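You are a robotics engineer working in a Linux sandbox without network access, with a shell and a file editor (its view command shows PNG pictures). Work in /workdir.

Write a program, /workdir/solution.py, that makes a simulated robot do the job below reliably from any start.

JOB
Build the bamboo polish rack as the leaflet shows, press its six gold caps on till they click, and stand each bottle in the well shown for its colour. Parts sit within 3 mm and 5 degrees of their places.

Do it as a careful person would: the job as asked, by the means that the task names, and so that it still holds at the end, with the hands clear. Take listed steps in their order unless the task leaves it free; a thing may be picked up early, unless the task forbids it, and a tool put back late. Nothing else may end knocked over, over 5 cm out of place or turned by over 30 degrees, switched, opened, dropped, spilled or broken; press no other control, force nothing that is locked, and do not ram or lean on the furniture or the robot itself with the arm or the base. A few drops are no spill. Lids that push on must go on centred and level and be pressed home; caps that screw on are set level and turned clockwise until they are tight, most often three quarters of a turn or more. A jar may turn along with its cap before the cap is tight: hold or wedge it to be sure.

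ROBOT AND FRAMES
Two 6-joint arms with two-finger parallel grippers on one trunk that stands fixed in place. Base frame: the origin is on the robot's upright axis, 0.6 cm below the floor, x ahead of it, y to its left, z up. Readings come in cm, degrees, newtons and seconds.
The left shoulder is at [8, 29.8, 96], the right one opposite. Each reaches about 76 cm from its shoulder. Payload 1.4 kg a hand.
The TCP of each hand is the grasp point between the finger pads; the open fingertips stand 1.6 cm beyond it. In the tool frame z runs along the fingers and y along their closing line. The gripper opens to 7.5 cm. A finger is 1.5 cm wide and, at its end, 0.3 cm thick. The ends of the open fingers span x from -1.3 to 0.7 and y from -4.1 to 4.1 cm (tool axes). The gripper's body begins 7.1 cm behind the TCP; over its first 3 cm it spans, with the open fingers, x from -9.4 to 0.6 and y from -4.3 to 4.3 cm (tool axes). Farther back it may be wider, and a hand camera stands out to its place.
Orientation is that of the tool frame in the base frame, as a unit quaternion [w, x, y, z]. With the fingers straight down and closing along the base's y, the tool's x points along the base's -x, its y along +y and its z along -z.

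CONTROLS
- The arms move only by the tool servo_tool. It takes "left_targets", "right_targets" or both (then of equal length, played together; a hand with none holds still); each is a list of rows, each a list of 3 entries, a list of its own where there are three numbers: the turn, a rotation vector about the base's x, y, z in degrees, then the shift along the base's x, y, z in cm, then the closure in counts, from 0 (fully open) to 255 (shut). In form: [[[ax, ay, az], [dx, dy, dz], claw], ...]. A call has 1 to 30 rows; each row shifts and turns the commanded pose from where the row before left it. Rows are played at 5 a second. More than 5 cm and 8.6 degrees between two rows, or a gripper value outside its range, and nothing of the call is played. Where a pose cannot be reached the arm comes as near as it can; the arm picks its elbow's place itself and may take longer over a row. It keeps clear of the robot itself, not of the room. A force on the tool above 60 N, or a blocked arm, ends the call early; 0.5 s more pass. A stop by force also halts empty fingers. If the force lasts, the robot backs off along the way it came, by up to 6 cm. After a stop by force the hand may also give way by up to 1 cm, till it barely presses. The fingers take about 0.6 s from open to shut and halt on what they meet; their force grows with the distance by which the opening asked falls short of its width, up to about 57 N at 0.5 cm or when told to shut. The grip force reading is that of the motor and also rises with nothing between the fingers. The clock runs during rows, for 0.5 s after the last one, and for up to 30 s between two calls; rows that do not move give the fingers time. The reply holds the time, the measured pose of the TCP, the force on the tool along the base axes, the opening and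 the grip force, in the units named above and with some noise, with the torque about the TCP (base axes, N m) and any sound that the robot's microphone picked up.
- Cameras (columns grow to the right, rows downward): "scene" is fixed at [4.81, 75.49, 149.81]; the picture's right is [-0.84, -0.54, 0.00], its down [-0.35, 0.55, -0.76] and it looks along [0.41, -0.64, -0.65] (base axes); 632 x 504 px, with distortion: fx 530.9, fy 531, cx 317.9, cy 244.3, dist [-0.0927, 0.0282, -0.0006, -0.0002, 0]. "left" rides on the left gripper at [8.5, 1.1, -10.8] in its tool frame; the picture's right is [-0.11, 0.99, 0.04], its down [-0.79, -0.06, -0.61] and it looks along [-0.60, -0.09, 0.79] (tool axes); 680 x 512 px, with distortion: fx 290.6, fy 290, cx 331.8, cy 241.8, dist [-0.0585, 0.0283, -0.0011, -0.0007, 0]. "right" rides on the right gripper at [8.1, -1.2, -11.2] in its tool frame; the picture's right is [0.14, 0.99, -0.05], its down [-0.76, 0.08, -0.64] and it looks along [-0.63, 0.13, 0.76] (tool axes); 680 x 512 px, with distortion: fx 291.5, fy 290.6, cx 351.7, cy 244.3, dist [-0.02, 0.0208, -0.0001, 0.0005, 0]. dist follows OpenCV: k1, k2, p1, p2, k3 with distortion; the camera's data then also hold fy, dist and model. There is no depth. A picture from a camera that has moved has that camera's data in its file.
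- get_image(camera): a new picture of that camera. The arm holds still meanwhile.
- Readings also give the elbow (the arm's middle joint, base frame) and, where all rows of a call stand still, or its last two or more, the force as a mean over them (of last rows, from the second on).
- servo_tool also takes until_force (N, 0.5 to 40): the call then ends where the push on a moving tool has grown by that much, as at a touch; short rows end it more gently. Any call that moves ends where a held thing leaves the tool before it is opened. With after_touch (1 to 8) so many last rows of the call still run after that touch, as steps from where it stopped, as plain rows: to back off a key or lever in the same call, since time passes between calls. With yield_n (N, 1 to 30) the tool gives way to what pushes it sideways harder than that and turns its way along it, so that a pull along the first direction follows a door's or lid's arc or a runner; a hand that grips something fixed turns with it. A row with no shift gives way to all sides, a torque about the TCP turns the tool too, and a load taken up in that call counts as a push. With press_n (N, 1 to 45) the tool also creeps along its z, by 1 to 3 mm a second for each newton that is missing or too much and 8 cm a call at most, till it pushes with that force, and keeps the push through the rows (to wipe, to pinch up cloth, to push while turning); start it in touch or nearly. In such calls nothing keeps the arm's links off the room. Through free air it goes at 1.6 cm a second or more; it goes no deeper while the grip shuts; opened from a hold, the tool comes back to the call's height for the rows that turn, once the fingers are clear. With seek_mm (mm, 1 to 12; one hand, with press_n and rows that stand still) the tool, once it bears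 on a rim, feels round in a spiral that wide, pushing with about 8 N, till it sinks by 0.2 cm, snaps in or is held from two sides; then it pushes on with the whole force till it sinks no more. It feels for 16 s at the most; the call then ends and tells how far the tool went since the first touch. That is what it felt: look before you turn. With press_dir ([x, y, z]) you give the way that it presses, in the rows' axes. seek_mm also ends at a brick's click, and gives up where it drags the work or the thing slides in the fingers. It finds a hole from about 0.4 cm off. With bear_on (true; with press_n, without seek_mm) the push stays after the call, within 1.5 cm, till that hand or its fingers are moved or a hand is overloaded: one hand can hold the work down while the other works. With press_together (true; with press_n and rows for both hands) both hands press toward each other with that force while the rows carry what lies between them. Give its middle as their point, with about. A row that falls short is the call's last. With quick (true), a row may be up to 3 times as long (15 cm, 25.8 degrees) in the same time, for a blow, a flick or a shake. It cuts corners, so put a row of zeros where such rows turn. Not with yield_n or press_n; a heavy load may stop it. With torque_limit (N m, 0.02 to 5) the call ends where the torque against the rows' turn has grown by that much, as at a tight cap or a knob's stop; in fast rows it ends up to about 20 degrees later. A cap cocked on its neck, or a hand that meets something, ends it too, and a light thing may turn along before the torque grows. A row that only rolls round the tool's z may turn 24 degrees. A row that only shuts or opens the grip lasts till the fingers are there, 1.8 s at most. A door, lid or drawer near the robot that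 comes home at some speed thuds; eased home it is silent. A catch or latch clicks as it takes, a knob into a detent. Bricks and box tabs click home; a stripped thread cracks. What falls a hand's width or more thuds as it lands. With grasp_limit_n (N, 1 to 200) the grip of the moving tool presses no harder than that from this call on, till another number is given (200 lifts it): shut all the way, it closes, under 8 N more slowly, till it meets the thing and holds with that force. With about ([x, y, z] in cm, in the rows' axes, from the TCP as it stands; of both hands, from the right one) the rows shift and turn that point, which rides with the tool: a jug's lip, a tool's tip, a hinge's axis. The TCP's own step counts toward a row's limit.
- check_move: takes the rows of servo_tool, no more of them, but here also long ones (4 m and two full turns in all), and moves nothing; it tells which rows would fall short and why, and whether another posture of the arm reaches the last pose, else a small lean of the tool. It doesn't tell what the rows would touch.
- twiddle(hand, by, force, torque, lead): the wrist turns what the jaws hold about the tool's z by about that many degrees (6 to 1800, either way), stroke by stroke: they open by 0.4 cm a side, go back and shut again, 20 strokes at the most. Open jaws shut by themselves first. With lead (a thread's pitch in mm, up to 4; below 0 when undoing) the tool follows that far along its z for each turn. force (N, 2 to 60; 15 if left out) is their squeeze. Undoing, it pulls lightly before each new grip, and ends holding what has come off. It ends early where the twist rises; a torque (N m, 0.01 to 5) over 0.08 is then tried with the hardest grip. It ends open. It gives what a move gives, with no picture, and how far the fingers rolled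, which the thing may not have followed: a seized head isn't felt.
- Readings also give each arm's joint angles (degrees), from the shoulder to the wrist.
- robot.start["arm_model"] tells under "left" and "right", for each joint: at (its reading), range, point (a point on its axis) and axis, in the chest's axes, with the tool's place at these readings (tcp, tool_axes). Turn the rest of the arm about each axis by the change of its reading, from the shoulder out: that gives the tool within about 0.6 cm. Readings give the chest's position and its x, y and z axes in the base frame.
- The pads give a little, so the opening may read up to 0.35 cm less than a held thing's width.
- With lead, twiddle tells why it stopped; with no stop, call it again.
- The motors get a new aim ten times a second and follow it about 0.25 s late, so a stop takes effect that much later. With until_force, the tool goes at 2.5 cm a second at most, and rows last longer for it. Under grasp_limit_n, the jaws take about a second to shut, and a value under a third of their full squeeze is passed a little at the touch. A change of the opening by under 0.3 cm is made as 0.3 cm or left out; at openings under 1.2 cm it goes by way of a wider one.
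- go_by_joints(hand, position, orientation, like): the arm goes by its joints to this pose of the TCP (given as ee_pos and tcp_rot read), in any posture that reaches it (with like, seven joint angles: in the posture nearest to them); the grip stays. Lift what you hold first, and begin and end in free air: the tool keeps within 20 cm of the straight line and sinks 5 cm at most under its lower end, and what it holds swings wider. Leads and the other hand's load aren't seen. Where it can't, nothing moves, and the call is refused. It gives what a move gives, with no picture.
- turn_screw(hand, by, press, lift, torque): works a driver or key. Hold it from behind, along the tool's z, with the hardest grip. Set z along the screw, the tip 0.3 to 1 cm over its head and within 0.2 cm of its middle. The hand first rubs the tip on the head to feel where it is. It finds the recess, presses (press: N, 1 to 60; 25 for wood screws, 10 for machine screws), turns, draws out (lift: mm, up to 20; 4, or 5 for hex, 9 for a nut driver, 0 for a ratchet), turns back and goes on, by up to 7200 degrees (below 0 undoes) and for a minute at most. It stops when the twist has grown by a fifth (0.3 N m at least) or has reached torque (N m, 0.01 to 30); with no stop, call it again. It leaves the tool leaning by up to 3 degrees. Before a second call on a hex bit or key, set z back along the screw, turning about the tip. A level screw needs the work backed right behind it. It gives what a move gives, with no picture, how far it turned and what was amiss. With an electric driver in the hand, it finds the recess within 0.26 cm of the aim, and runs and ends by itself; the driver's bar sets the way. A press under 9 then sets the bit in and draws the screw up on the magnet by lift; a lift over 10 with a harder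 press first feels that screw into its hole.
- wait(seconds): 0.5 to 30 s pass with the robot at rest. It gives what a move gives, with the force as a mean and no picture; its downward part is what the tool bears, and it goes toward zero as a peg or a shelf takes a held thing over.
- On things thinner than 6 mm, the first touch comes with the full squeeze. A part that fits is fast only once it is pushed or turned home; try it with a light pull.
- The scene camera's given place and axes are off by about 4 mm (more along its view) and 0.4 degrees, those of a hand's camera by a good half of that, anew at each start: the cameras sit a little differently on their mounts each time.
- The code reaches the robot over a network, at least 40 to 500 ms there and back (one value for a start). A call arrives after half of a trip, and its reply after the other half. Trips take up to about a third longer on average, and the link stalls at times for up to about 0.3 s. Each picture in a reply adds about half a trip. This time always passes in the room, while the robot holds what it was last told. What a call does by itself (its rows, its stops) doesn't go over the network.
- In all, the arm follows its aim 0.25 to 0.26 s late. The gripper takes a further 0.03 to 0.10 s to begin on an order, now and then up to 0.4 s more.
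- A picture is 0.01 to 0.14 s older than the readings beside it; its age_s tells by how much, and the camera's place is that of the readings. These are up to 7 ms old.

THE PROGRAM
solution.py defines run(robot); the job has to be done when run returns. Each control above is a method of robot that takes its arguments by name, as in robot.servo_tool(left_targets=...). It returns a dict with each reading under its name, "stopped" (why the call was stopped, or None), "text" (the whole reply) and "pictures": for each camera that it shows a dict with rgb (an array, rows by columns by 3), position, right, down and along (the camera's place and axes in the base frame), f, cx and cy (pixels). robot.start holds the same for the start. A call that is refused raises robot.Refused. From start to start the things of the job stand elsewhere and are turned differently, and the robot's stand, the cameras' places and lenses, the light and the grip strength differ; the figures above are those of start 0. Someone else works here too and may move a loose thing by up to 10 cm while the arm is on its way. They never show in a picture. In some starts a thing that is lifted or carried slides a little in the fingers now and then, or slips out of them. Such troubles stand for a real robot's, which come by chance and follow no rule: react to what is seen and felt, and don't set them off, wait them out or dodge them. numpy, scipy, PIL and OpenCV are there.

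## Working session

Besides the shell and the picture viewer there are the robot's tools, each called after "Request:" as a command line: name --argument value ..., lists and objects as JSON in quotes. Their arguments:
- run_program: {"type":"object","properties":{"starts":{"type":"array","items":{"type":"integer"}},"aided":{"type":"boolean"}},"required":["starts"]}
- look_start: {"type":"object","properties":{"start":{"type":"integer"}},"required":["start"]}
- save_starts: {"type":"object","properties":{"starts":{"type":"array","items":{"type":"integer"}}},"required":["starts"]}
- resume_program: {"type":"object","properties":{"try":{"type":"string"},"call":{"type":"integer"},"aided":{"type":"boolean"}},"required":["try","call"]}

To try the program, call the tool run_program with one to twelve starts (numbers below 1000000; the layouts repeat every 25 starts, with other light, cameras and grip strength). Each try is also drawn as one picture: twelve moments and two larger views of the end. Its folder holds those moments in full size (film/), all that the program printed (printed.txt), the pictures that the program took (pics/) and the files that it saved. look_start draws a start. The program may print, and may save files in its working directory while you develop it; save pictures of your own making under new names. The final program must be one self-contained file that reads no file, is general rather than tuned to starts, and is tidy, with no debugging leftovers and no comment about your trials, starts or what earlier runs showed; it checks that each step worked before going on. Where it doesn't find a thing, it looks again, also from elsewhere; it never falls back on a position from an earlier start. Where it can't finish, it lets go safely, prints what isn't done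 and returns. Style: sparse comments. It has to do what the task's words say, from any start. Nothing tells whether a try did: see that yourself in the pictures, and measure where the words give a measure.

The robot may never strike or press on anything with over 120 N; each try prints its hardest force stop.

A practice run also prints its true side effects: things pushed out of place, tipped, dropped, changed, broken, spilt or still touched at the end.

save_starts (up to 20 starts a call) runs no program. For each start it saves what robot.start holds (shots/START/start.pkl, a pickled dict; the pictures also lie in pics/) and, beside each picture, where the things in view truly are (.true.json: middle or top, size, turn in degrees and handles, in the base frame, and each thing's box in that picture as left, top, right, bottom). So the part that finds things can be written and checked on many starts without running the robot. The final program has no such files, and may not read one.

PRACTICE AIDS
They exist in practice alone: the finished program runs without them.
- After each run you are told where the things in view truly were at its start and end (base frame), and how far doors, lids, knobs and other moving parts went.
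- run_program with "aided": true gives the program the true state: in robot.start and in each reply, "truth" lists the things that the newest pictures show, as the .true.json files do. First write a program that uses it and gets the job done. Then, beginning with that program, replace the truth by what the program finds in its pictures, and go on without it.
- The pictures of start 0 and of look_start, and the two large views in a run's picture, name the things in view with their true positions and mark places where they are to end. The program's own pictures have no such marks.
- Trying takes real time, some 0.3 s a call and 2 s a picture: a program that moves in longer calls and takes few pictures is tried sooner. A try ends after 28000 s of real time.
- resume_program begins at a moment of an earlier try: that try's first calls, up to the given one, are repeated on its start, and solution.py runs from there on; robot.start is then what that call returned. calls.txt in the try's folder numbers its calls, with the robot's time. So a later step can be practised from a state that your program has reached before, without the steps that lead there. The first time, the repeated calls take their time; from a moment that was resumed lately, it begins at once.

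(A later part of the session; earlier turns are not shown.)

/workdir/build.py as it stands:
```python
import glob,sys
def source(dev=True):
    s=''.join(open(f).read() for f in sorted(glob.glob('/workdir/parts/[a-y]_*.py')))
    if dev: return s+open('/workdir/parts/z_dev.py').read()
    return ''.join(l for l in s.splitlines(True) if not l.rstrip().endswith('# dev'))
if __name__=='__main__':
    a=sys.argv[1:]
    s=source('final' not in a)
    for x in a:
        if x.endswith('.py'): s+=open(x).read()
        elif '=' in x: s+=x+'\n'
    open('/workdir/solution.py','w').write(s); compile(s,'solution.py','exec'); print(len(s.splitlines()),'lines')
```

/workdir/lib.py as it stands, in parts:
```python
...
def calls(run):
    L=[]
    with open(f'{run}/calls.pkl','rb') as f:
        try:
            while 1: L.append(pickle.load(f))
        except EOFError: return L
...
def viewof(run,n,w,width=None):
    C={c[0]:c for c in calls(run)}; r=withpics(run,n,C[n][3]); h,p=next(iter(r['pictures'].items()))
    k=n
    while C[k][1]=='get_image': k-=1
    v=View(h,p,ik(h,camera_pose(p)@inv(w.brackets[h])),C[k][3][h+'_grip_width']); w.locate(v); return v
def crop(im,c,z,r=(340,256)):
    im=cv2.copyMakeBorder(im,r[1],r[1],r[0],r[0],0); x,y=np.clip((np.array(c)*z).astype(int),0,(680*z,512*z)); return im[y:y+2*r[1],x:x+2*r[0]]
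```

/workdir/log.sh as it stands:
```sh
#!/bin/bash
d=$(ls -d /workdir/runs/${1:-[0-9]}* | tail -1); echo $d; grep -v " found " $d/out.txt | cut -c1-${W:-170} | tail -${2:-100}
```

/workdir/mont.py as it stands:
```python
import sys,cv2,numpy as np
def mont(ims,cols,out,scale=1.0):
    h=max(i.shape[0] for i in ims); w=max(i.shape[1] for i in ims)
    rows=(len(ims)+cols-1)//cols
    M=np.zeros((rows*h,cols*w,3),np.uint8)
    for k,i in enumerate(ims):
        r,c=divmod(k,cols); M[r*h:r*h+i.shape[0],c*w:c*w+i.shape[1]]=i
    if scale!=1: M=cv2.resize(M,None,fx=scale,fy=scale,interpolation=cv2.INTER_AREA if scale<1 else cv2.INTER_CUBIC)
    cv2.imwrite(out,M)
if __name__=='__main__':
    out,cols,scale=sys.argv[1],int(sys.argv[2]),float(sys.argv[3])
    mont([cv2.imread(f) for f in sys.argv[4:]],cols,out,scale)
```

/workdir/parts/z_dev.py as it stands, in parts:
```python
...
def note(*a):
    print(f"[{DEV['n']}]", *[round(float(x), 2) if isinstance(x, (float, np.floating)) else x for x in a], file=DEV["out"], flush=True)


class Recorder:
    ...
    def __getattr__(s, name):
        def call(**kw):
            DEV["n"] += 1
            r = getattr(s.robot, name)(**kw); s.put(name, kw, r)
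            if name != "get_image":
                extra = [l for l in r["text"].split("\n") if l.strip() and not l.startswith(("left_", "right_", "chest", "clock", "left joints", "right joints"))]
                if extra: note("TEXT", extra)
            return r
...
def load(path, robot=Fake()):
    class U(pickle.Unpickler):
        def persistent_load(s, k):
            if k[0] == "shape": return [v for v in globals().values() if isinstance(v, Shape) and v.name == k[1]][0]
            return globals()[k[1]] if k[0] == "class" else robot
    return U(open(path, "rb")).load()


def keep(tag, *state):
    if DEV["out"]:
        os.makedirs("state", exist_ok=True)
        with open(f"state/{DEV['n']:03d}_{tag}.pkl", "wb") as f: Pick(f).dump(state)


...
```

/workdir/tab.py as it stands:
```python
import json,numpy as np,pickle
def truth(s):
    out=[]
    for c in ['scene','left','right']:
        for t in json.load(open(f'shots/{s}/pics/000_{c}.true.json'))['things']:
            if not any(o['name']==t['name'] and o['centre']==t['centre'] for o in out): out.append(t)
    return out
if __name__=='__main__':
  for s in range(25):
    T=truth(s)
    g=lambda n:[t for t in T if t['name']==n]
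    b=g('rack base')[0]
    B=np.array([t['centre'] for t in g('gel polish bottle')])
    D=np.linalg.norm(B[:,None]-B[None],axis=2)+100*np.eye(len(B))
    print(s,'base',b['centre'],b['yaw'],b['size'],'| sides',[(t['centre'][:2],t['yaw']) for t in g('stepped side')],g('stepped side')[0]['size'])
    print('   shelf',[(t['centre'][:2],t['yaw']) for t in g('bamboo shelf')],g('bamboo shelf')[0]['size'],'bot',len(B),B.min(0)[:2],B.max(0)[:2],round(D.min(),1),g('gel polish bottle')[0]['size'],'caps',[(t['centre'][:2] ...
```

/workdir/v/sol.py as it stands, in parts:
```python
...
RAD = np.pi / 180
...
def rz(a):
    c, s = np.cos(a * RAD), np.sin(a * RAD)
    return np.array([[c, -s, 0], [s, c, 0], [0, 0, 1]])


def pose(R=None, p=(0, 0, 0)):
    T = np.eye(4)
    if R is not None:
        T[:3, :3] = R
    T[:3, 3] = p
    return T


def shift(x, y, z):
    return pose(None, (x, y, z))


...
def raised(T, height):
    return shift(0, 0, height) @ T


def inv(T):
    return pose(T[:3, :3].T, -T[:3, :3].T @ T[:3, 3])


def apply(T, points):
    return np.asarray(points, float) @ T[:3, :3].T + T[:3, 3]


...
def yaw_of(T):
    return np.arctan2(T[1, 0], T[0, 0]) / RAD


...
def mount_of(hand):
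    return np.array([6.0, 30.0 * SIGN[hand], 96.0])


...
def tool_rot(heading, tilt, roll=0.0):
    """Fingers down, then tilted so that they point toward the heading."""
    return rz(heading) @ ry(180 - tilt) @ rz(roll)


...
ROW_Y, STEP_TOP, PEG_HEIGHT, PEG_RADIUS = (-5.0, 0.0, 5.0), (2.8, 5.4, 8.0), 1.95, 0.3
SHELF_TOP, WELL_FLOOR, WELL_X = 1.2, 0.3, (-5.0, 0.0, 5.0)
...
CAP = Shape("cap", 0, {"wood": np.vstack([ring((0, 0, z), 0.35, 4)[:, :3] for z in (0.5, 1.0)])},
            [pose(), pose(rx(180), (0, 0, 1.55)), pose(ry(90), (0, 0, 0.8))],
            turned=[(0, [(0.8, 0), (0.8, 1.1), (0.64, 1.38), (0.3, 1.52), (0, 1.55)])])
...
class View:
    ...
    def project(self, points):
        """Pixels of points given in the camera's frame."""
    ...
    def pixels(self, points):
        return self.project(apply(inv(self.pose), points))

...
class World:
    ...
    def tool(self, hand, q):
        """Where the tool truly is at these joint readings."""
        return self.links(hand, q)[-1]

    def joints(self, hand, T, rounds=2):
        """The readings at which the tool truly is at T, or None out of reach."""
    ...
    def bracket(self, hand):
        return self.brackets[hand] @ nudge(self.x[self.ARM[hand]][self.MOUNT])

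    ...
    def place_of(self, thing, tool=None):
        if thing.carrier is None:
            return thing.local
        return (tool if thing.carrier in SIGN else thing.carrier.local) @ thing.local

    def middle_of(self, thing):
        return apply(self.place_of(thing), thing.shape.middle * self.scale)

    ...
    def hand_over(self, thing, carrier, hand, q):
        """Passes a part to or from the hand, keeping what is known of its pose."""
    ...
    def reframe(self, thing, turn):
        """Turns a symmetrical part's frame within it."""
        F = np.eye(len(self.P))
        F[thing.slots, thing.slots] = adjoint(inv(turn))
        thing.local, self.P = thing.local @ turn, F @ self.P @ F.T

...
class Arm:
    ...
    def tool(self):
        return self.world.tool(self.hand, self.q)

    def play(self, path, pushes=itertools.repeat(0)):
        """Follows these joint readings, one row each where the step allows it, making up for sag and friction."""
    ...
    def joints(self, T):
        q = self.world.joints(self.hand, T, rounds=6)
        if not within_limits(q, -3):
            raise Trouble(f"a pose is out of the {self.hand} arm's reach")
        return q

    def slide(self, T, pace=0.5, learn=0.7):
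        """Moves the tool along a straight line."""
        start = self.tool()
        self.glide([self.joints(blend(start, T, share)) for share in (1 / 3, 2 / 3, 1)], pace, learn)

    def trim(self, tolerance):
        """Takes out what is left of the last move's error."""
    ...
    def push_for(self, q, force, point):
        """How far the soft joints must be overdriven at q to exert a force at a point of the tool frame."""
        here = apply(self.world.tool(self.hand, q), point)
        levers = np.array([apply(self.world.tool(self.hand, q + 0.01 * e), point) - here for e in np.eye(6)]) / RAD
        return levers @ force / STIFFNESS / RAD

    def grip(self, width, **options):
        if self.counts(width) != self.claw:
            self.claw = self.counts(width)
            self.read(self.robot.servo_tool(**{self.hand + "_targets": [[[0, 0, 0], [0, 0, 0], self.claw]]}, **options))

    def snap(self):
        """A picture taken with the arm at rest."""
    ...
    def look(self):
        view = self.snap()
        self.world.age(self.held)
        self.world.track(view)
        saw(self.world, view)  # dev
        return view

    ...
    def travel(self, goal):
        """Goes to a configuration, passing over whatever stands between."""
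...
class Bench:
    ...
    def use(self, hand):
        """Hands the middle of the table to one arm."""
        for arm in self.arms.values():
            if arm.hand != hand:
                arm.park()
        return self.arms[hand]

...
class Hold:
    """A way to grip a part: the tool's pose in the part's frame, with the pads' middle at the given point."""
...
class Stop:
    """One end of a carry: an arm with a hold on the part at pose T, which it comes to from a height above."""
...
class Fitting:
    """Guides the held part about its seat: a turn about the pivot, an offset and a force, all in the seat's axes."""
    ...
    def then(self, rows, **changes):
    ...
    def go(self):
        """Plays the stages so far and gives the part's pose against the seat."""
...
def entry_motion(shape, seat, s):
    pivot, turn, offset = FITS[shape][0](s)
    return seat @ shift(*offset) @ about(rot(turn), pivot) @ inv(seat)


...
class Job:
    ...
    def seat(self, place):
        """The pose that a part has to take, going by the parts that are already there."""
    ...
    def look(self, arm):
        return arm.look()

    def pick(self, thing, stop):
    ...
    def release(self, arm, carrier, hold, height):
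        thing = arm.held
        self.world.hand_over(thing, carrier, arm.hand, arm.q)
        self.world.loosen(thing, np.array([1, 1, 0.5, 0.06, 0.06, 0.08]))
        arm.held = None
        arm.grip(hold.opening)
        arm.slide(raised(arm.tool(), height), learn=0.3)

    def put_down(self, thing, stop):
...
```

```bash
cd /workdir && cat > x_cal.py <<'E'
def run(robot):
    robot = Recorder(robot, 404); job, = load('/workdir/runs/027_start10/state/404_step.pkl', robot); w = job.world; s = w.scale
    place = (CAP, 1, 1); cap = job.built.pop(place); arm = job.bench.arms['right']
    hold = Hold(tool_rot(0, 0), (0, 0, .75), 1.6 * s, 0, 0.3)
    T = pose(rz(25 - 100), w.place_of(cap)[:3, 3])
    stop = Stop(arm, hold, T, 3.5, 0)
    w.reframe(cap, inv(w.place_of(cap)) @ stop.T)
    arm.grip(hold.opening); arm.travel(arm.joints(raised(T @ hold.tool, 3.5))); arm.look()
    arm.slide(w.place_of(cap) @ hold.tool); arm.trim(.1); arm.grip(0); note(arm.width)
    w.hand_over(cap, arm.hand, arm.hand, arm.q); arm.held = cap
    T = arm.tool() @ cap.local
    f = Fitting(arm, shift(*T[:3, 3]), T, np.zeros(3), (0, 0, 0), (0, 0, 0))
    clicks = arm.clicks
    for a in range(0, 201, 20):
        f.then(3, turn=(0, 0, a), offset=(0, 0, .1), force=(0, 0, -1))
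        f.then(5, force=(0, 0, -30)).go(); note(a)
        f.then(5, force=(0, 0, -1)).go()
        if arm.clicks > clicks: break
    job.release(arm, job.bench.base, hold, 3.5); arm.look()
    keep('end', job, cap)
E
python3 build.py x_cal.py; sed -i 's/"left joints", "right joints"))/"left joints", "right joints", "stops so far"))/' parts/z_dev.py
```

```text
1865 lines
```

Request:
resume_program --try "027_start10" --call 404 --aided true

```text
start 10: the program ran to its end; ended at 682 s after 32 calls; force stops 0; side effects: the hand isn't clear of rack shelf; picture: runs/030_start10/film.png
truly, at the start (base frame, cm): rack base middle [39.8, -3.5, 75.0], turned -100.0 degrees; stepped side middle [44.3, 24.0, 79.4], turned 169.0 degrees; stepped side middle [49.1, 23.1, 79.4], turned 169.0 degrees; bamboo shelf middle [24.2, -31.9, 74.8], turned -90.0 degrees; gel polish bottle middle [29.6, 34.2, 77.5], turned -10.0 degrees; gel polish bottle middle [21.5, 30.4, 77.5], turned 23.0 degrees; gel polish bottle middle [29.3, 39.3, 77.5], turned -132.0 degrees; bamboo shelf middle [31.3, -31.5, 74.8], turned -86.0 degrees; gel polish bottle middle [43.3, 38.1, 77.5], turned -38.0 degrees; gel polish bottle middle [36.5, 39.9, 77.5], turned -50.0 degrees; gel polish bottle middle [24.9, 11.6, 77.5], turned 15.0 degrees; bamboo shelf middle [39.1, -32.5, 74.8], turned -78.0 degrees; gel polish bottle middle [21.3, 19.5, 77.5], turned 19.0 degrees; gel polish bottle middle [24.0, 24.6, 77.5], turned 85.0 degrees; gel polish bottle middle [32.2, 15.4, 77.5], turned -63.0 degrees; locking cap middle [51.5, -21.4, 74.9], turned 32.0 degrees
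truly, at the end (base frame, cm): rack base middle [39.9, -3.5, 75.0], turned -100.0 degrees; stepped side middle [38.4, -12.4, 79.6], turned -100.0 degrees; stepped side middle [41.5, 5.2, 79.6], turned -100.0 degrees; bamboo shelf middle [35.3, -2.8, 78.1], turned 80.0 degrees; gel polish bottle middle [29.6, 34.2, 77.5], turned -10.0 degrees; gel polish bottle middle [21.5, 30.4, 77.5], turned 23.0 degrees; gel polish bottle middle [29.3, 39.3, 77.5], turned -132.0 degrees; bamboo shelf middle [40.0, -3.6, 80.6], turned 80.0 degrees; gel polish bottle middle [43.3, 38.1, 77.5], turned -38.0 degrees; gel polish bottle middle [36.5, 39.9, 77.5], turned -50.0 degrees; gel polish bottle middle [24.9, 11.6, 77.5], turned 15.0 degrees; bamboo shelf middle [44.7, -4.4, 83.0], turned 80.0 degrees; gel polish bottle middle [21.3, 19.5, 77.5], turned 19.0 degrees; gel polish bottle middle [24.0, 24.6, 77.5], turned 85.0 degrees; gel polish bottle middle [32.2, 15.4, 77.5], turned -63.0 degrees; locking cap middle [43.1, -13.2, 84.4], turned 52.0 degrees
```

```bash
cd /workdir && W=220 ./log.sh 030 60 | grep -v -e trim -e resnap | sed 's/np.float64//g; s/asked.*//'
```

```text
/workdir/runs/030_start10
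[411] 1.36
[412]   at [-0.89  1.44  0.42] [-0.43 -0.36 -1.09] F [-1.1, 0.9, 29.3] 
[412] 0
[413]   at [0.23 0.29 0.05] [ 0.07 -0.05 -0.  ] F [1.9, 1.3, 5.4] 
[414]   at [-0.5   1.45 20.13] [-0.4  -0.31 -1.09] F [-2.2, -1.1, 27.3] 
[414] 20
[415]   at [ 0.16  0.23 20.05] [ 0.03 -0.1  -0.03] F [-5.1, -2.3, 4.0] 
[416]   at [-0.88  0.88 40.14] [-0.23 -0.31 -0.93] F [-1.8, 1.2, 30.5] 
[416] 40
[417]   at [-0.34 -0.12 40.  ] [ 0.07 -0.04 -0.04] F [0.6, 1.5, 6.7] 
[418]   at [-0.53  0.53 60.25] [-0.11 -0.28 -0.85] F [0.0, 1.4, 31.2] 
[418] 60
[419]   at [-0.19 -0.19 59.87] [ 0.1  -0.09 -0.01] F [-3.3, -0.9, 3.4] 
[420]   at [-0.57  0.61 80.02] [-0.04 -0.13 -0.79] F [-3.2, -1.4, 30.0] 
[420] 80
[421]   at [-0.26 -0.06 80.  ] [ 0.14 -0.13 -0.03] F [-0.5, -0.1, 5.3] 
[422]   at [-0.36  0.9  99.6 ] [-0.12 -0.22 -0.89] F [-2.4, -1.0, 30.1] 
[422] 100
[423]   at [-0.5   0.04 99.84] [ 0.11 -0.12 -0.03] F [-1.2, 0.3, 5.7] 
[424]   at [  0.17  -0.14 120.06] [-0.14  0.06 -0.75] F [-1.7, -2.0, 29.0] 
[424] 120
[425]   at [ -0.8   -0.07 119.95] [ 0.18 -0.16  0.01] F [-0.1, 1.6, 3.9] 
[426]   at [  0.25  -0.15 139.95] [-0.17  0.06 -0.75] F [-0.8, 0.4, 30.7] 
[426] 140
[427]   at [ -1.21  -0.14 140.15] [ 0.17 -0.09  0.  ] F [3.2, 3.1, 6.0] 
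[428]   at [  0.46  -0.26 160.01] [-0.2   0.04 -0.85] F [-0.9, 0.4, 30.0] 
[428] 160
[429]   at [ -1.07   0.1  160.05] [ 0.18 -0.12 -0.01] F [0.5, 1.9, 6.3] 
[430]   at [  -0.98   -0.03 -179.98] [-0.26 -0.05 -0.93] F [-0.8, -0.1, 28.2] 
[430] 180
[431]   at [   0.86   -0.55 -179.94] [ 0.19 -0.15  0.02] F [-2.0, 0.2, 4.2] 
[432]   at [  -1.64    0.26 -159.85] [-0.35 -0.04 -1.07] F [-1.2, 1.4, 28.6] 
[432] 200
[433]   at [   0.96   -0.31 -159.8 ] [ 0.19 -0.1  -0.02] F [-2.1, -0.3, 5.9] 
```

```bash
cd /workdir && cat > x_cal.py <<'E'
PLAN = [(16, [(2, 1), (1, -1), (1, 1), (0, -1), (0, 1)]), (14, [(0, -1), (1, 1), (1, -1), (0, 1), (2, 1), (2, -1)]), (18, [(2, -1), (2, 1), (0, -1), (0, 1), (1, -1)])]
def run(robot):
    robot = Recorder(robot, 195); job, = load('/workdir/runs/021_start10/state/195_step.pkl', robot); w = job.world; s = w.scale
    arm = job.bench.arms['right']; hold = Hold(tool_rot(0, 10), (0, 0, .75), 1.6 * s, 0, 0.3)
    tip = (PEG_HEIGHT - SHELF_TOP) * s
    for k, spots in PLAN:
        cap = w.things[k]
        job.pick(cap, job.planner.stop(arm, cap, hold, w.place_of(cap)))
        for spot in spots:
            place = (CAP, *spot)
            if place in job.built: continue
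            stop = job.planner.stop(arm, cap, hold, job.seat(place), entry_motion(CAP, job.seat(place), s))
            way = pose(rz(round(yaw_of(inv(job.seat(place)) @ stop.T) / 15) * 15))
            poised = lambda h: Fitting(arm, job.seat(place), job.seat(place) @ way, np.zeros(3), (16, 0, 0), np.array([0, -.25, tip + h]))
            arm.travel(arm.joints(poised(2.5).tool())); arm.slide(poised(.9).tool()); arm.look()
            f = poised(.6); arm.slide(f.tool()); arm.trim(.1); clicks = arm.clicks
            f.then(3, offset=(0, -0.25, tip)).then(2, force=(0, 0, -1.5))
            f.then(5, offset=(0, 0.2, tip - 0.2), force=(0, 2.0, -1.2)).go()
            f.then(6, turn=(0, 0, 0), offset=(0, 0, tip - 0.6), force=(0, 0.3, -1.5)).go()
            f.then(6, offset=(0, 0, 0), force=(0, 0, -34)).go()
            f.then(6, force=(0, 0, -1)).go()
            note('RESULT', k, spot, arm.clicks > clicks)
            if arm.clicks > clicks:
                job.release(arm, job.bench.base, hold, 3.5); arm.look(); job.built[place] = cap; break
            arm.slide(raised(arm.tool(), 2.5), learn=0)
        else:
            T = shift(46, -46 + 5 * (k - 16) / 2, 0)
            job.put_down(cap, job.planner.stop(arm, cap, hold, T))
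        keep('step', job)
E
python3 build.py x_cal.py
```

```text
1874 lines
```

Request:
resume_program --try "021_start10" --call 195 --aided true

```text
start 10: the program crashed; ended at 475 s after 85 calls; force stops 0; side effects: rack cap is still touched; picture: runs/031_start10/film.png
truly, at the start (base frame, cm): rack base middle [39.8, -3.5, 75.0], turned -100.0 degrees; stepped side middle [44.3, 24.0, 79.4], turned 169.0 degrees; stepped side middle [49.1, 23.1, 79.4], turned 169.0 degrees; bamboo shelf middle [24.2, -31.9, 74.8], turned -90.0 degrees; gel polish bottle middle [29.6, 34.2, 77.5], turned -10.0 degrees; gel polish bottle middle [21.5, 30.4, 77.5], turned 23.0 degrees; gel polish bottle middle [29.3, 39.3, 77.5], turned -132.0 degrees; bamboo shelf middle [31.3, -31.5, 74.8], turned -86.0 degrees; gel polish bottle middle [43.3, 38.1, 77.5], turned -38.0 degrees; gel polish bottle middle [36.5, 39.9, 77.5], turned -50.0 degrees; gel polish bottle middle [24.9, 11.6, 77.5], turned 15.0 degrees; bamboo shelf middle [39.1, -32.5, 74.8], turned -78.0 degrees; gel polish bottle middle [21.3, 19.5, 77.5], turned 19.0 degrees; gel polish bottle middle [24.0, 24.6, 77.5], turned 85.0 degrees; gel polish bottle middle [32.2, 15.4, 77.5], turned -63.0 degrees; locking cap middle [51.5, -21.4, 74.9], turned 32.0 degrees
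truly, at the end (base frame, cm): rack base middle [40.0, -3.5, 75.0], turned -100.0 degrees; stepped side middle [38.4, -12.3, 79.6], turned -100.0 degrees; stepped side middle [41.6, 5.2, 79.6], turned -100.0 degrees; bamboo shelf middle [35.3, -2.7, 78.1], turned 80.0 degrees; gel polish bottle middle [29.6, 34.2, 77.5], turned -10.0 degrees; gel polish bottle middle [21.5, 30.4, 77.5], turned 23.0 degrees; gel polish bottle middle [29.3, 39.3, 77.5], turned -132.0 degrees; bamboo shelf middle [40.0, -3.5, 80.6], turned 80.0 degrees; gel polish bottle middle [43.3, 38.1, 77.5], turned -38.0 degrees; gel polish bottle middle [36.5, 39.9, 77.5], turned -50.0 degrees; gel polish bottle middle [24.9, 11.6, 77.5], turned 15.0 degrees; bamboo shelf middle [44.7, -4.3, 83.0], turned 80.0 degrees; gel polish bottle middle [21.3, 19.5, 77.5], turned 19.0 degrees; gel polish bottle middle [24.0, 24.6, 77.5], turned 85.0 degrees; gel polish bottle middle [32.2, 15.4, 77.5], turned -63.0 degrees; locking cap middle [36.9, 6.0, 79.4], turned 7.0 degrees
Traceback (most recent call last):
  File "solution.py", line 1858, in run
    way = pose(rz(round(yaw_of(inv(job.seat(place)) @ stop.T) / 15) * 15))
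                                                      ^^^^^^
AttributeError: 'NoneType' object has no attribute 'T'
```

```bash
cd /workdir && W=220 ./log.sh 031 300 | grep -v -e trim -e resnap -e " fit " | sed 's/np.float64//g; s/asked.*//; s/at \[[^]]*\]//' | cut -c1-120
```

```text
/workdir/runs/031_start10
[200]   grip 1.38 1.51 55.9
[207]    [0.   0.6  0.67] F [0.9, 1.7, 0.3] 
[208]    [0.05 0.23 0.09] F [4.0, 2.3, 1.4] 
[209]    [ 0.06 -0.25 -1.13] F [-0.9, -1.3, 27.4] 
[210]    [0.07 0.2  0.05] F [-2.3, -0.3, 0.3] 
[210] RESULT 16 (2, 1) False
[216]    [0.19 0.54 0.34] F [-0.2, 2.5, 1.4] 
[217]    [0.03 0.33 0.08] F [-7.1, -6.0, 0.2] 
[218]    [ 0.3  -0.1  -1.48] F [-0.9, -0.1, 28.8] 
[219]    [-0.01  0.26  0.12] F [4.3, 4.4, 2.6] 
[219] RESULT 16 (1, -1) False
[225]    [0.04 0.55 0.72] F [-3.4, -0.3, 2.4] 
[226]    [0.06 0.34 0.12] F [2.3, 1.9, 1.5] 
[227]    [ 0.29 -0.03 -0.78] F [1.4, 0.7, 28.1] 
[228]    [-0.01  0.21  0.1 ] F [-1.3, -1.1, 0.8] 
[228] RESULT 16 (1, 1) False
[234]    [0.1  0.49 0.6 ] F [0.5, 5.0, 2.3] 
[235]    [0.07 0.29 0.09] F [-4.8, -4.9, 1.4] 
[236]    [ 0.3  -0.28 -1.27] F [0.2, 2.1, 30.4] 
[237]    [0.02 0.21 0.08] F [-4.2, -4.9, 2.7] 
[237] RESULT 16 (0, -1) False
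[243]    [0.14 0.49 0.66] F [-2.1, -0.4, 2.3] 
[244]    [0.04 0.27 0.14] F [0.1, -0.7, -1.3] 
[245]    [ 0.34 -0.13 -0.72] F [0.4, 1.8, 28.4] 
[246]    [0.06 0.25 0.14] F [2.1, 1.5, 2.8] 
[246] RESULT 16 (0, 1) False
[250]    [-0.1  -0.11  0.02] F [-0.8, 0.6, 0.9] 
[258]   grip 1.35 1.51 56.5
[265]    [0.15 0.26 0.4 ] F [-2.4, -0.9, 0.2] 
[266]    [0.1  0.14 0.13] F [-0.5, 0.4, 0.6] 
[267] TEXT ['heard: snap']
[267]    [ 0.33 -0.43 -1.23] F [-0.2, 3.4, 29.7] 
[268]    [0.05 0.11 0.08] F [-0.6, -1.0, -0.3] 
[268] RESULT 14 (0, -1) True
[273]   retrack False ['cap'] 0.67 0.81
[278]   grip 1.4 1.51 56.4
```

```bash
cd /workdir && cat > t32.py <<'E'
from lib import *
run='runs/026_start10'; job,=load('runs/021_start10/state/195_step.pkl'); w=job.world
C=calls(run); N=[c[0] for c in C if c[1]=='get_image']
ims=[]
for k,n in ((14,201),(15,267),(16,243),(18,291),(19,318),(17,340)):
    m=max(x for x in N if x<n)
    v=viewof(run,m,w); c=v.pixels(w.middle_of(w.things[k]))
    im=cv2.resize(v.rgb[...,::-1],None,fx=5,fy=5,interpolation=cv2.INTER_CUBIC); ims.append(crop(im,c,5,(110,110)))
for k,n in ((14,201),(15,267),(16,243),(18,291),(19,318),(17,340)):
    v=viewof(run,n,w); c=v.project(apply(inv(w.bracket('right')),(0,0,1.)))
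    im=cv2.resize(v.rgb[...,::-1],None,fx=4,fy=4,interpolation=cv2.INTER_CUBIC); ims.append(crop(im,c,4,(110,110)))
cv2.imwrite('v/m.png',np.vstack([np.hstack(ims[:6]),np.hstack(ims[6:])]))
E
python3 t32.py
```

```text
(no output)
```

View /workdir/v/m.png

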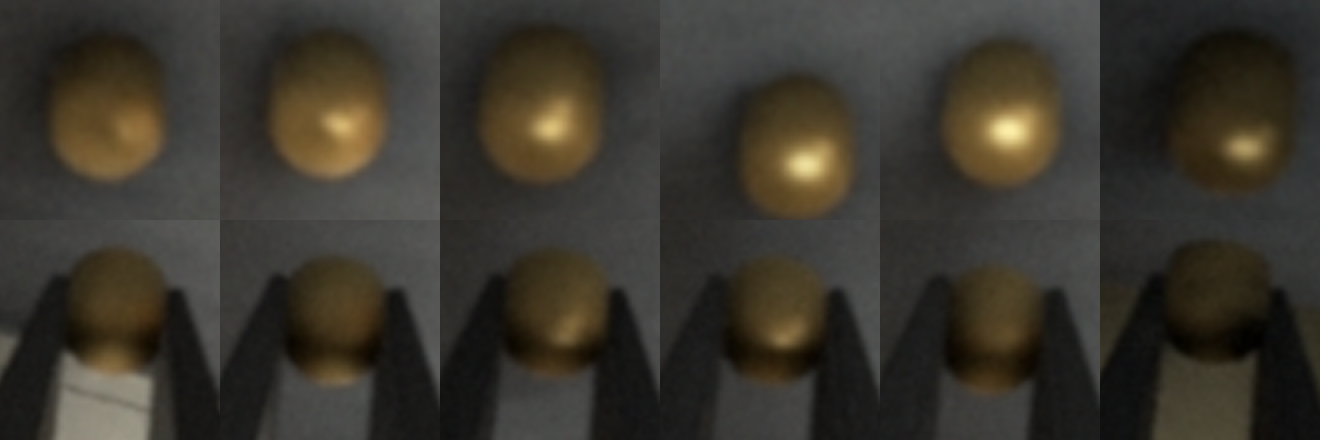

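```bash
cd /workdir && cat > x_cal.py <<'E'
PLAN = [(15, 10, (1, -1)), (17, 34, (2, -1)), (14, 10, (2, 1)), (19, 10, (0, -1)), (18, 10, (1, 1)), (16, 10, (0, 1))]
def run(robot):
    robot = Recorder(robot, 195); job, = load('/workdir/runs/021_start10/state/195_step.pkl', robot); w = job.world; s = w.scale
    arm = job.bench.arms['right']
    tip = (PEG_HEIGHT - SHELF_TOP) * s
    for k, tilt, spot in PLAN:
        cap = w.things[k]; hold = Hold(tool_rot(0, tilt), (0, 0, .75), 1.6 * s, 0, 0.3)
        job.pick(cap, job.planner.stop(arm, cap, hold, w.place_of(cap)))
        place = (CAP, *spot)
        stop = job.planner.stop(arm, cap, hold, job.seat(place), entry_motion(CAP, job.seat(place), s))
        way = pose(rz(round(yaw_of(inv(job.seat(place)) @ stop.T) / 15) * 15))
        poised = lambda h: Fitting(arm, job.seat(place), job.seat(place) @ way, np.zeros(3), (16, 0, 0), np.array([0, -.25, tip + h]))
        arm.travel(arm.joints(poised(2.5).tool())); arm.slide(poised(.9).tool()); arm.look()
        f = poised(.6); arm.slide(f.tool()); arm.trim(.1); clicks = arm.clicks
        f.then(3, offset=(0, -0.25, tip)).then(2, force=(0, 0, -1.5))
        f.then(5, offset=(0, 0.2, tip - 0.2), force=(0, 2.0, -1.2))
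        f.then(6, turn=(0, 0, 0), offset=(0, 0, tip - 0.6), force=(0, 0.3, -1.5)).go()
        for F in (12, 18, 24, 30, 36):
            f.then(2, offset=(0, 0, 0), force=(0, 0, -F)).go()
            if arm.clicks > clicks: break
        f.then(6, force=(0, 0, -1)).go()
        note('RESULT', k, spot, arm.clicks > clicks, F)
        for z, F in ((.3, .5), (.6, 1)):
            f.then(3, offset=(0, 0, z), force=(0, 0, F)).go(); note('PULL', [t['centre'][2] for t in arm.reply['truth'] if t['name'] in ('stepped side', 'bamboo shelf')])
        f.then(5, offset=(0, 0, 0), force=(0, 0, -2)).go()
        job.release(arm, job.bench.base, hold, 3.5); arm.look(); job.built[place] = cap
        keep('step', job)
E
python3 build.py x_cal.py
```

```text
1872 lines
```

Request:
resume_program --try "021_start10" --call 195 --aided true

```text
start 10: the program ran to its end; ended at 563 s after 148 calls; force stops 0; side effects: none; picture: runs/032_start10/film.png
truly, at the start (base frame, cm): rack base middle [39.8, -3.5, 75.0], turned -100.0 degrees; stepped side middle [44.3, 24.0, 79.4], turned 169.0 degrees; stepped side middle [49.1, 23.1, 79.4], turned 169.0 degrees; bamboo shelf middle [24.2, -31.9, 74.8], turned -90.0 degrees; gel polish bottle middle [29.6, 34.2, 77.5], turned -10.0 degrees; gel polish bottle middle [21.5, 30.4, 77.5], turned 23.0 degrees; gel polish bottle middle [29.3, 39.3, 77.5], turned -132.0 degrees; bamboo shelf middle [31.3, -31.5, 74.8], turned -86.0 degrees; gel polish bottle middle [43.3, 38.1, 77.5], turned -38.0 degrees; gel polish bottle middle [36.5, 39.9, 77.5], turned -50.0 degrees; gel polish bottle middle [24.9, 11.6, 77.5], turned 15.0 degrees; bamboo shelf middle [39.1, -32.5, 74.8], turned -78.0 degrees; gel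 polish bottle middle [21.3, 19.5, 77.5], turned 19.0 degrees; gel polish bottle middle [24.0, 24.6, 77.5], turned 85.0 degrees; gel polish bottle middle [32.2, 15.4, 77.5], turned -63.0 degrees; locking cap middle [51.5, -21.4, 74.9], turned 32.0 degrees
truly, at the end (base frame, cm): rack base middle [40.0, -3.5, 75.0], turned -100.0 degrees; stepped side middle [38.4, -12.3, 79.6], turned -100.0 degrees; stepped side middle [41.5, 5.2, 79.6], turned -100.0 degrees; bamboo shelf middle [35.3, -2.8, 78.1], turned 80.0 degrees; gel polish bottle middle [29.6, 34.2, 77.5], turned -10.0 degrees; gel polish bottle middle [21.5, 30.4, 77.5], turned 23.0 degrees; gel polish bottle middle [29.3, 39.3, 77.5], turned -132.0 degrees; bamboo shelf middle [40.0, -3.6, 80.6], turned 80.0 degrees; gel polish bottle middle [43.3, 38.1, 77.5], turned -38.0 degrees; gel polish bottle middle [36.5, 39.9, 77.5], turned -50.0 degrees; gel polish bottle middle [24.9, 11.6, 77.5], turned 15.0 degrees; bamboo shelf middle [44.6, -4.4, 83.0], turned 80.0 degrees; gel polish bottle middle [21.3, 19.5, 77.5], turned 19.0 degrees; gel polish bottle middle [24.0, 24.6, 77.5], turned 85.0 degrees; gel polish bottle middle [32.2, 15.4, 77.5], turned -63.0 degrees; locking cap middle [43.0, -13.1, 84.4], turned 51.0 degrees
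```

```bash
cd /workdir && W=220 ./log.sh 032 300 | grep -v -e trim -e resnap -e " fit " | sed 's/np.float64//g; s/asked.*//; s/at \[[^]]*\]//' | cut -c1-120
```

```text
/workdir/runs/032_start10
[197]   retrack False ['cap'] 0.83 0.93
[199]   grip 1.36 1.51 56.3
[209]    [0.03 0.27 0.17] F [-2.0, -0.9, 0.6] 
[210]    [-0.06  0.07 -0.11] F [5.0, 3.7, 10.8] 
[211]    [ 0.03  0.09 -0.34] F [-3.6, -3.6, 15.1] 
[212]    [ 0.07  0.02 -0.51] F [1.1, 1.1, 22.1] 
[213] TEXT ['heard: snap']
[213]    [ 0.1  -0.2  -0.89] F [1.0, 0.8, 25.8] 
[214]    [0.05 0.15 0.04] F [-7.0, -7.0, -0.9] 
[214] RESULT 15 (1, -1) True 30
[215]    [0.   0.11 0.14] F [-2.3, -3.5, -2.6] 
[215] PULL [79.6, 79.6, 78.1, 80.6, 83.0]
[216]    [0.05 0.13 0.6 ] F [-1.8, -2.1, -2.2] 
[216] PULL [79.6, 80.1, 78.3, 80.8, 83.3]
[217]    [0.01 0.13 0.05] F [5.2, 4.5, 2.4] 
[225]   grip 1.39 1.51 55.3
[232]    [-0.02  0.2   0.04] F [-5.1, -3.8, 0.0] 
[233]    [ 0.13 -0.03 -0.37] F [0.5, 0.8, 10.4] 
[234]    [ 0.19 -0.33 -0.67] F [0.3, 0.9, 17.4] 
[235] TEXT ['heard: snap']
[235]    [ 0.27 -0.59 -1.14] F [1.6, 1.8, 21.3] 
[236]    [-0.03  0.08 -0.06] F [-3.9, -2.4, 0.4] 
[236] RESULT 17 (2, -1) True 24
[237]    [0.04 0.24 0.36] F [3.5, 5.0, -0.8] 
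[237] PULL [79.6, 79.8, 78.2, 80.7, 83.1]
[238]    [0.   0.18 0.39] F [1.4, 1.6, -1.8] 
[238] PULL [79.6, 79.9, 78.2, 80.7, 83.2]
[239]    [ 0.01  0.05 -0.11] F [-2.6, -0.3, 2.1] 
[247]   grip 1.35 1.51 55.9
[255]    [-0.11  0.11  0.14] F [-5.7, -4.0, 0.4] 
[256]    [-0.14  0.08 -0.11] F [0.7, 1.7, 10.9] 
[257]    [-0.08  0.07 -0.26] F [-0.4, -0.1, 16.4] 
[258] TEXT ['heard: snap']
[258]    [-0.12 -0.04 -0.49] F [-0.4, -0.8, 20.9] 
[259]    [0.06 0.19 0.1 ] F [1.4, 1.1, -0.8] 
[259] RESULT 14 (2, 1) True 24
[260]    [-0.    0.09  0.14] F [-0.7, -0.9, -1.8] 
[260] PULL [79.6, 79.6, 78.1, 80.6, 83.0]
[261]    [-0.05  0.11  0.49] F [1.0, 0.3, -1.8] 
[261] PULL [79.9, 79.6, 78.3, 80.7, 83.2]
[262]    [-0.02 -0.04  0.02] F [-0.3, -0.9, 3.3] 
[271]   grip 1.35 1.51 55.9
[278]    [0.09 0.38 0.07] F [-4.1, -5.3, 2.0] 
[279]    [-0.03  0.12 -0.22] F [3.3, 4.3, 13.0] 
[280]    [ 0.03  0.11 -0.34] F [1.1, 2.0, 16.7] 
[281]    [ 0.09  0.12 -0.54] F [-0.7, -0.2, 21.7] 
[282]    [ 0.26 -0.06 -0.84] F [1.6, 1.8, 27.4] 
[283] TEXT ['heard: snap']
[283]    [ 0.39 -0.24 -1.51] F [1.4, 2.7, 30.1] 
[284]    [ 0.08  0.25 -0.04] F [-2.5, -3.8, 1.8] 
[284] RESULT 19 (0, -1) True 36
[285]    [0.07 0.31 0.27] F [4.8, 5.4, -1.4] 
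[285] PULL [79.6, 79.7, 78.2, 80.6, 83.1]
[286]    [0.09 0.24 0.43] F [-1.4, -1.5, -3.8] 
[286] PULL [79.6, 79.9, 78.3, 80.7, 83.1]
[287]    [ 0.08  0.21 -0.07] F [0.8, 1.5, 2.4] 
[297]   grip 1.41 1.51 55.9
[304]    [0.09 0.29 0.1 ] F [-4.0, -2.4, 0.8] 
[305]    [ 0.09  0.24 -0.08] F [3.3, 2.9, 11.2] 
[306]    [ 0.09  0.17 -0.2 ] F [1.7, 0.3, 16.3] 
[307]    [ 0.02  0.06 -0.34] F [0.7, -0.2, 20.8] 
[308]    [ 0.26 -0.05 -0.6 ] F [-0.2, 0.6, 25.6] 
[309]    [ 0.33 -0.24 -1.05] F [-0.7, -0.4, 28.8] 
[310]    [0.06 0.22 0.12] F [-2.2, 0.0, 0.5] 
[310] RESULT 18 (1, 1) False 36
[311]    [-0.    0.21  0.32] F [-0.1, 0.4, -0.5] 
[311] PULL [79.6, 79.6, 78.1, 80.6, 83.0]
[312]    [-0.06  0.37  0.91] F [0.7, 0.4, -0.2] 
[312] PULL [79.6, 79.6, 78.1, 80.6, 83.0]
[313]    [0.05 0.18 0.07] F [0.6, 0.1, 2.5] 
[321]   grip 1.38 1.51 56.0
[331]    [-0.4   0.58  0.65] F [-2.5, -2.7, 4.0] 
[332]    [-0.32  0.57  0.45] F [0.4, 0.8, 13.0] 
[333]    [-0.37  0.45  0.37] F [-1.2, -0.2, 15.3] 
[334]    [-0.34  0.44  0.26] F [-0.2, 0.4, 20.7] 
[335]    [-0.23  0.25 -0.02] F [1.7, 0.0, 24.7] 
[336]    [-0.01  0.52 -0.54] F [0.5, 1.4, 27.8] 
[337]    [-0.34  0.78  0.33] F [3.3, 1.9, 0.2] 
[337] RESULT 16 (0, 1) False 36
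[338]    [0.07 0.33 0.62] F [-0.1, -1.2, -1.7] 
[338] PULL [79.6, 79.6, 78.1, 80.6, 83.0]
[339]    [-0.09  0.41  1.  ] F [-0.4, -0.7, -0.6] 
[339] PULL [79.6, 79.6, 78.1, 80.6, 83.0]
[340]    [-0.09  0.17  0.57] F [0.1, -0.8, 3.5] 
[343]   retrack False ['cap'] 0.84 0.85
```

```bash
cd /workdir && cat > x_cal.py <<'E'
def run(robot):
    robot = Recorder(robot, 404); job, = load('/workdir/runs/027_start10/state/404_step.pkl', robot); w = job.world; s = w.scale
    for place, hand in (((CAP, 1, 1), 'right'),):
        arm = job.bench.use(hand); cap = job.built[place]; clicks = arm.clicks
        point = np.array([0.55, 0, 1.6])
        def target():
            top = apply(w.place_of(cap), (0, 0, 1.55 * s)); o = top - mount_of(hand)
            R = tool_rot(np.arctan2(o[1], o[0]) / RAD, 12); return top, pose(R, top - R @ point)
        arm.grip(4); arm.travel(arm.joints(raised(target()[1], 3))); arm.look()
        arm.grip(0); top, T = target()
        arm.slide(raised(T, .4)); arm.trim(0.08)
        q0 = q = arm.joints(T); arm.slide(T)
        for F in (1, 6, 12, 17, 22, 26, 30, 34):
            arm.play([q] * 2, [arm.push_for(q0, np.array([0, 0, -F * 1.12]), point)] * 2)
            note(F, arm.reply[hand + '_force'], apply(arm.tool(), point) - top)
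            if arm.clicks > clicks: break
        arm.snap()
        arm.play([q] * 6, [arm.push_for(q, np.array([0, 0, -f]), point) for f in np.linspace(F, 0, 6)])
        arm.slide(raised(T, 3), learn=0)
    for place in ((CAP, 2, -1), (CAP, 0, -1)):
        cap = job.built[place]; arm = job.bench.arms['right']
        hold = Hold(tool_rot(0, 10), (0, 0, .75), 1.6 * s, 0, 0.6)
        stop = job.planner.stop(arm, cap, hold, w.place_of(cap))
        w.reframe(cap, inv(w.place_of(cap)) @ stop.T)
        arm.grip(hold.opening); arm.travel(arm.joints(raised(stop.T @ hold.tool, 3.5))); arm.look()
        arm.slide(w.place_of(cap) @ hold.tool); arm.trim(.1); arm.grip(0); note(arm.width)
        w.hand_over(cap, arm.hand, arm.hand, arm.q); arm.held = cap
        T = arm.tool() @ cap.local
        f = Fitting(arm, shift(*T[:3, 3]), T, np.zeros(3), (0, 0, 0), (0, 0, 0))
        clicks = arm.clicks
        for F in (6, 12, 18, 24, 30, 36):
            f.then(2, offset=(0, 0, 0), force=(0, 0, -F)).go()
            if arm.clicks > clicks: break
        arm.snap()
        f.then(6, force=(0, 0, -1)).go()
        job.release(arm, job.bench.base, hold, 3.5); arm.look()
    keep('end', job)
E
python3 build.py x_cal.py
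```

```text
1882 lines
```

Request:
resume_program --try "027_start10" --call 404 --aided true

```text
start 10: the program crashed; ended at 645 s after 17 calls; force stops 0; side effects: none; picture: runs/033_start10/film.png
truly, at the start (base frame, cm): rack base middle [39.8, -3.5, 75.0], turned -100.0 degrees; stepped side middle [44.3, 24.0, 79.4], turned 169.0 degrees; stepped side middle [49.1, 23.1, 79.4], turned 169.0 degrees; bamboo shelf middle [24.2, -31.9, 74.8], turned -90.0 degrees; gel polish bottle middle [29.6, 34.2, 77.5], turned -10.0 degrees; gel polish bottle middle [21.5, 30.4, 77.5], turned 23.0 degrees; gel polish bottle middle [29.3, 39.3, 77.5], turned -132.0 degrees; bamboo shelf middle [31.3, -31.5, 74.8], turned -86.0 degrees; gel polish bottle middle [43.3, 38.1, 77.5], turned -38.0 degrees; gel polish bottle middle [36.5, 39.9, 77.5], turned -50.0 degrees; gel polish bottle middle [24.9, 11.6, 77.5], turned 15.0 degrees; bamboo shelf middle [39.1, -32.5, 74.8], turned -78.0 degrees; gel polish bottle middle [21.3, 19.5, 77.5], turned 19.0 degrees; gel polish bottle middle [24.0, 24.6, 77.5], turned 85.0 degrees; gel polish bottle middle [32.2, 15.4, 77.5], turned -63.0 degrees; locking cap middle [51.5, -21.4, 74.9], turned 32.0 degrees
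truly, at the end (base frame, cm): rack base middle [39.9, -3.5, 75.0], turned -100.0 degrees; stepped side middle [38.3, -12.3, 79.6], turned -100.0 degrees; stepped side middle [41.5, 5.2, 79.6], turned -100.0 degrees; bamboo shelf middle [35.2, -2.8, 78.1], turned 80.0 degrees; gel polish bottle middle [29.6, 34.2, 77.5], turned -10.0 degrees; gel polish bottle middle [21.5, 30.4, 77.5], turned 23.0 degrees; gel polish bottle middle [29.3, 39.3, 77.5], turned -132.0 degrees; bamboo shelf middle [39.9, -3.5, 80.6], turned 80.0 degrees; gel polish bottle middle [43.3, 38.1, 77.5], turned -38.0 degrees; gel polish bottle middle [36.5, 39.9, 77.5], turned -50.0 degrees; gel polish bottle middle [24.9, 11.6, 77.5], turned 15.0 degrees; bamboo shelf middle [44.6, -4.4, 83.0], turned 80.0 degrees; gel polish bottle middle [21.3, 19.5, 77.5], turned 19.0 degrees; gel polish bottle middle [24.0, 24.6, 77.5], turned 85.0 degrees; gel polish bottle middle [32.2, 15.4, 77.5], turned -63.0 degrees; locking cap middle [43.0, -13.1, 84.4], turned 52.0 degrees
Traceback (most recent call last):
  File "solution.py", line 1869, in run
    w.reframe(cap, inv(w.place_of(cap)) @ stop.T)
                                          ^^^^^^
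AttributeError: 'NoneType' object has no attribute 'T'
```

```bash
cd /workdir && W=220 ./log.sh 033 300 | grep -v -e trim -e resnap -e " fit " | sed 's/np.float64//g; s/asked.*//' | cut -c1-120
```

```text
/workdir/runs/033_start10
[411] 1 [0.1, -0.3, 1.5] [ 0.02  0.08 -0.  ]
[412] 6 [0.4, 0.2, 7.5] [ 0.01  0.03 -0.14]
[413] 12 [0.0, -1.0, 12.8] [-0.07  0.06 -0.28]
[414] 17 [-0.6, -0.1, 17.2] [-0.09  0.03 -0.41]
[415] 22 [0.4, 0.1, 20.9] [-0.08 -0.01 -0.53]
[416] 26 [-0.3, 1.1, 25.2] [-0.28 -0.13 -0.75]
[417] 30 [1.2, 0.0, 28.3] [-0.4  -0.15 -1.08]
[418] 34 [0.6, 1.7, 30.1] [-0.41 -0.17 -1.27]
```

```bash
cd /workdir && cat > t32.py <<'E'
from lib import *
job,=load('runs/021_start10/state/195_step.pkl'); w=job.world
ims=[]
def add(run,n,z=4):
    v=viewof(run,n,w); c=v.project(apply(inv(w.bracket('right')),(0,0,1.5)))
    im=cv2.resize(v.rgb[...,::-1],None,fx=z,fy=z,interpolation=cv2.INTER_CUBIC); im=(255*(crop(im,c,z,(160,160))/255.)**.6).astype(np.uint8); cv2.putText(im,f'{run[5:8]}/{n}',(3,15),0,.5,(255,255,255)); ims.append(im)
add('runs/033_start10',419)
for n in (256,258,260,302,304,327,330,332,374,376,378): add('runs/027_start10',n)
cv2.imwrite('v/m.png',np.vstack([np.hstack(ims[k:k+4]) for k in (0,4,8)]))
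E
python3 t32.py
```

```text
(no output)
```

View /workdir/v/m.png

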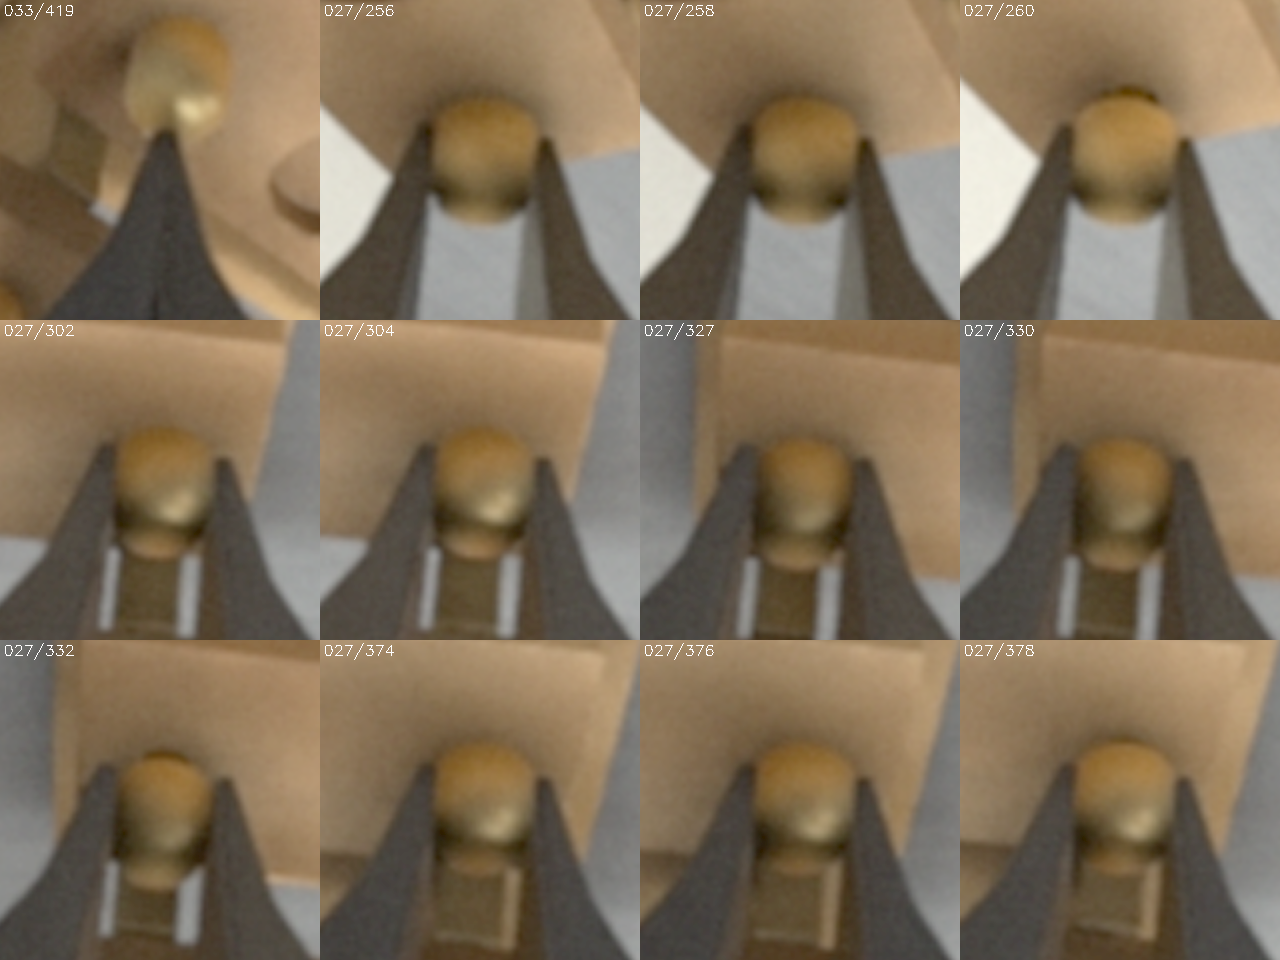

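```bash
cd /workdir && cat > x_cal.py <<'E'
def run(robot):
    robot = Recorder(robot, 404); job, = load('/workdir/runs/027_start10/state/404_step.pkl', robot); w = job.world; s = w.scale
    for place, hand in (((CAP, 0, -1), 'right'),):
        arm = job.bench.use(hand); cap = job.built[place]; clicks = arm.clicks
        point = np.array([0.55, 0, 1.6])
        def target():
            top = apply(w.place_of(cap), (0, 0, 1.55 * s)); o = top - mount_of(hand)
            R = tool_rot(np.arctan2(o[1], o[0]) / RAD, 12); return top, pose(R, top - R @ point)
        arm.grip(4); arm.travel(arm.joints(raised(target()[1], 3))); arm.look()
        arm.grip(0); top, T = target()
        arm.slide(raised(T, .4)); arm.trim(0.08)
        q0 = q = arm.joints(T); arm.slide(T)
        for F in (1, 8, 15, 22, 26, 30, 34, 38, 42, 46, 50):
            arm.play([q] * 2, [arm.push_for(q0, np.array([0, 0, -F * 1.12]), point)] * 2)
            note(F, arm.reply[hand + '_force'], apply(arm.tool(), point) - top)
            if arm.clicks > clicks: break
        arm.play([q] * 8, [arm.push_for(q, np.array([0, 0, -f]), point) for f in np.linspace(F, 0, 8)])
        arm.slide(raised(T, 3), learn=0)
    for place, hand in (((CAP, 1, 1), 'right'), ((CAP, 2, -1), 'left')):
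        cap = job.built[place]; arm = job.bench.use(hand)
        hold = Hold(tool_rot(0, 11), (0, 0, .75), 1.6 * s, 0, 0.4)
        stop = job.planner.stop(arm, cap, hold, w.place_of(cap))
        w.reframe(cap, inv(w.place_of(cap)) @ stop.T)
        arm.grip(hold.opening); arm.travel(arm.joints(raised(stop.T @ hold.tool, 3.5))); arm.look()
        arm.slide(w.place_of(cap) @ hold.tool); arm.trim(.1); arm.grip(0); note(arm.width)
        w.hand_over(cap, arm.hand, arm.hand, arm.q); arm.held = cap
        T = arm.tool() @ cap.local
        f = Fitting(arm, shift(*T[:3, 3]), T, np.zeros(3), (0, 0, 0), (0, 0, 0))
        clicks = arm.clicks
        for F in (8, 16, 24, 30, 35, 40, 44, 48, 52, 56):
            f.then(2, offset=(0, 0, 0), force=(0, 0, -F)).go()
            if arm.clicks > clicks: break
        f.then(8, force=(0, 0, -1)).go()
        job.release(arm, job.bench.base, hold, 3.5); arm.look()
    keep('step', job)
E
python3 build.py x_cal.py
```

```text
1880 lines
```

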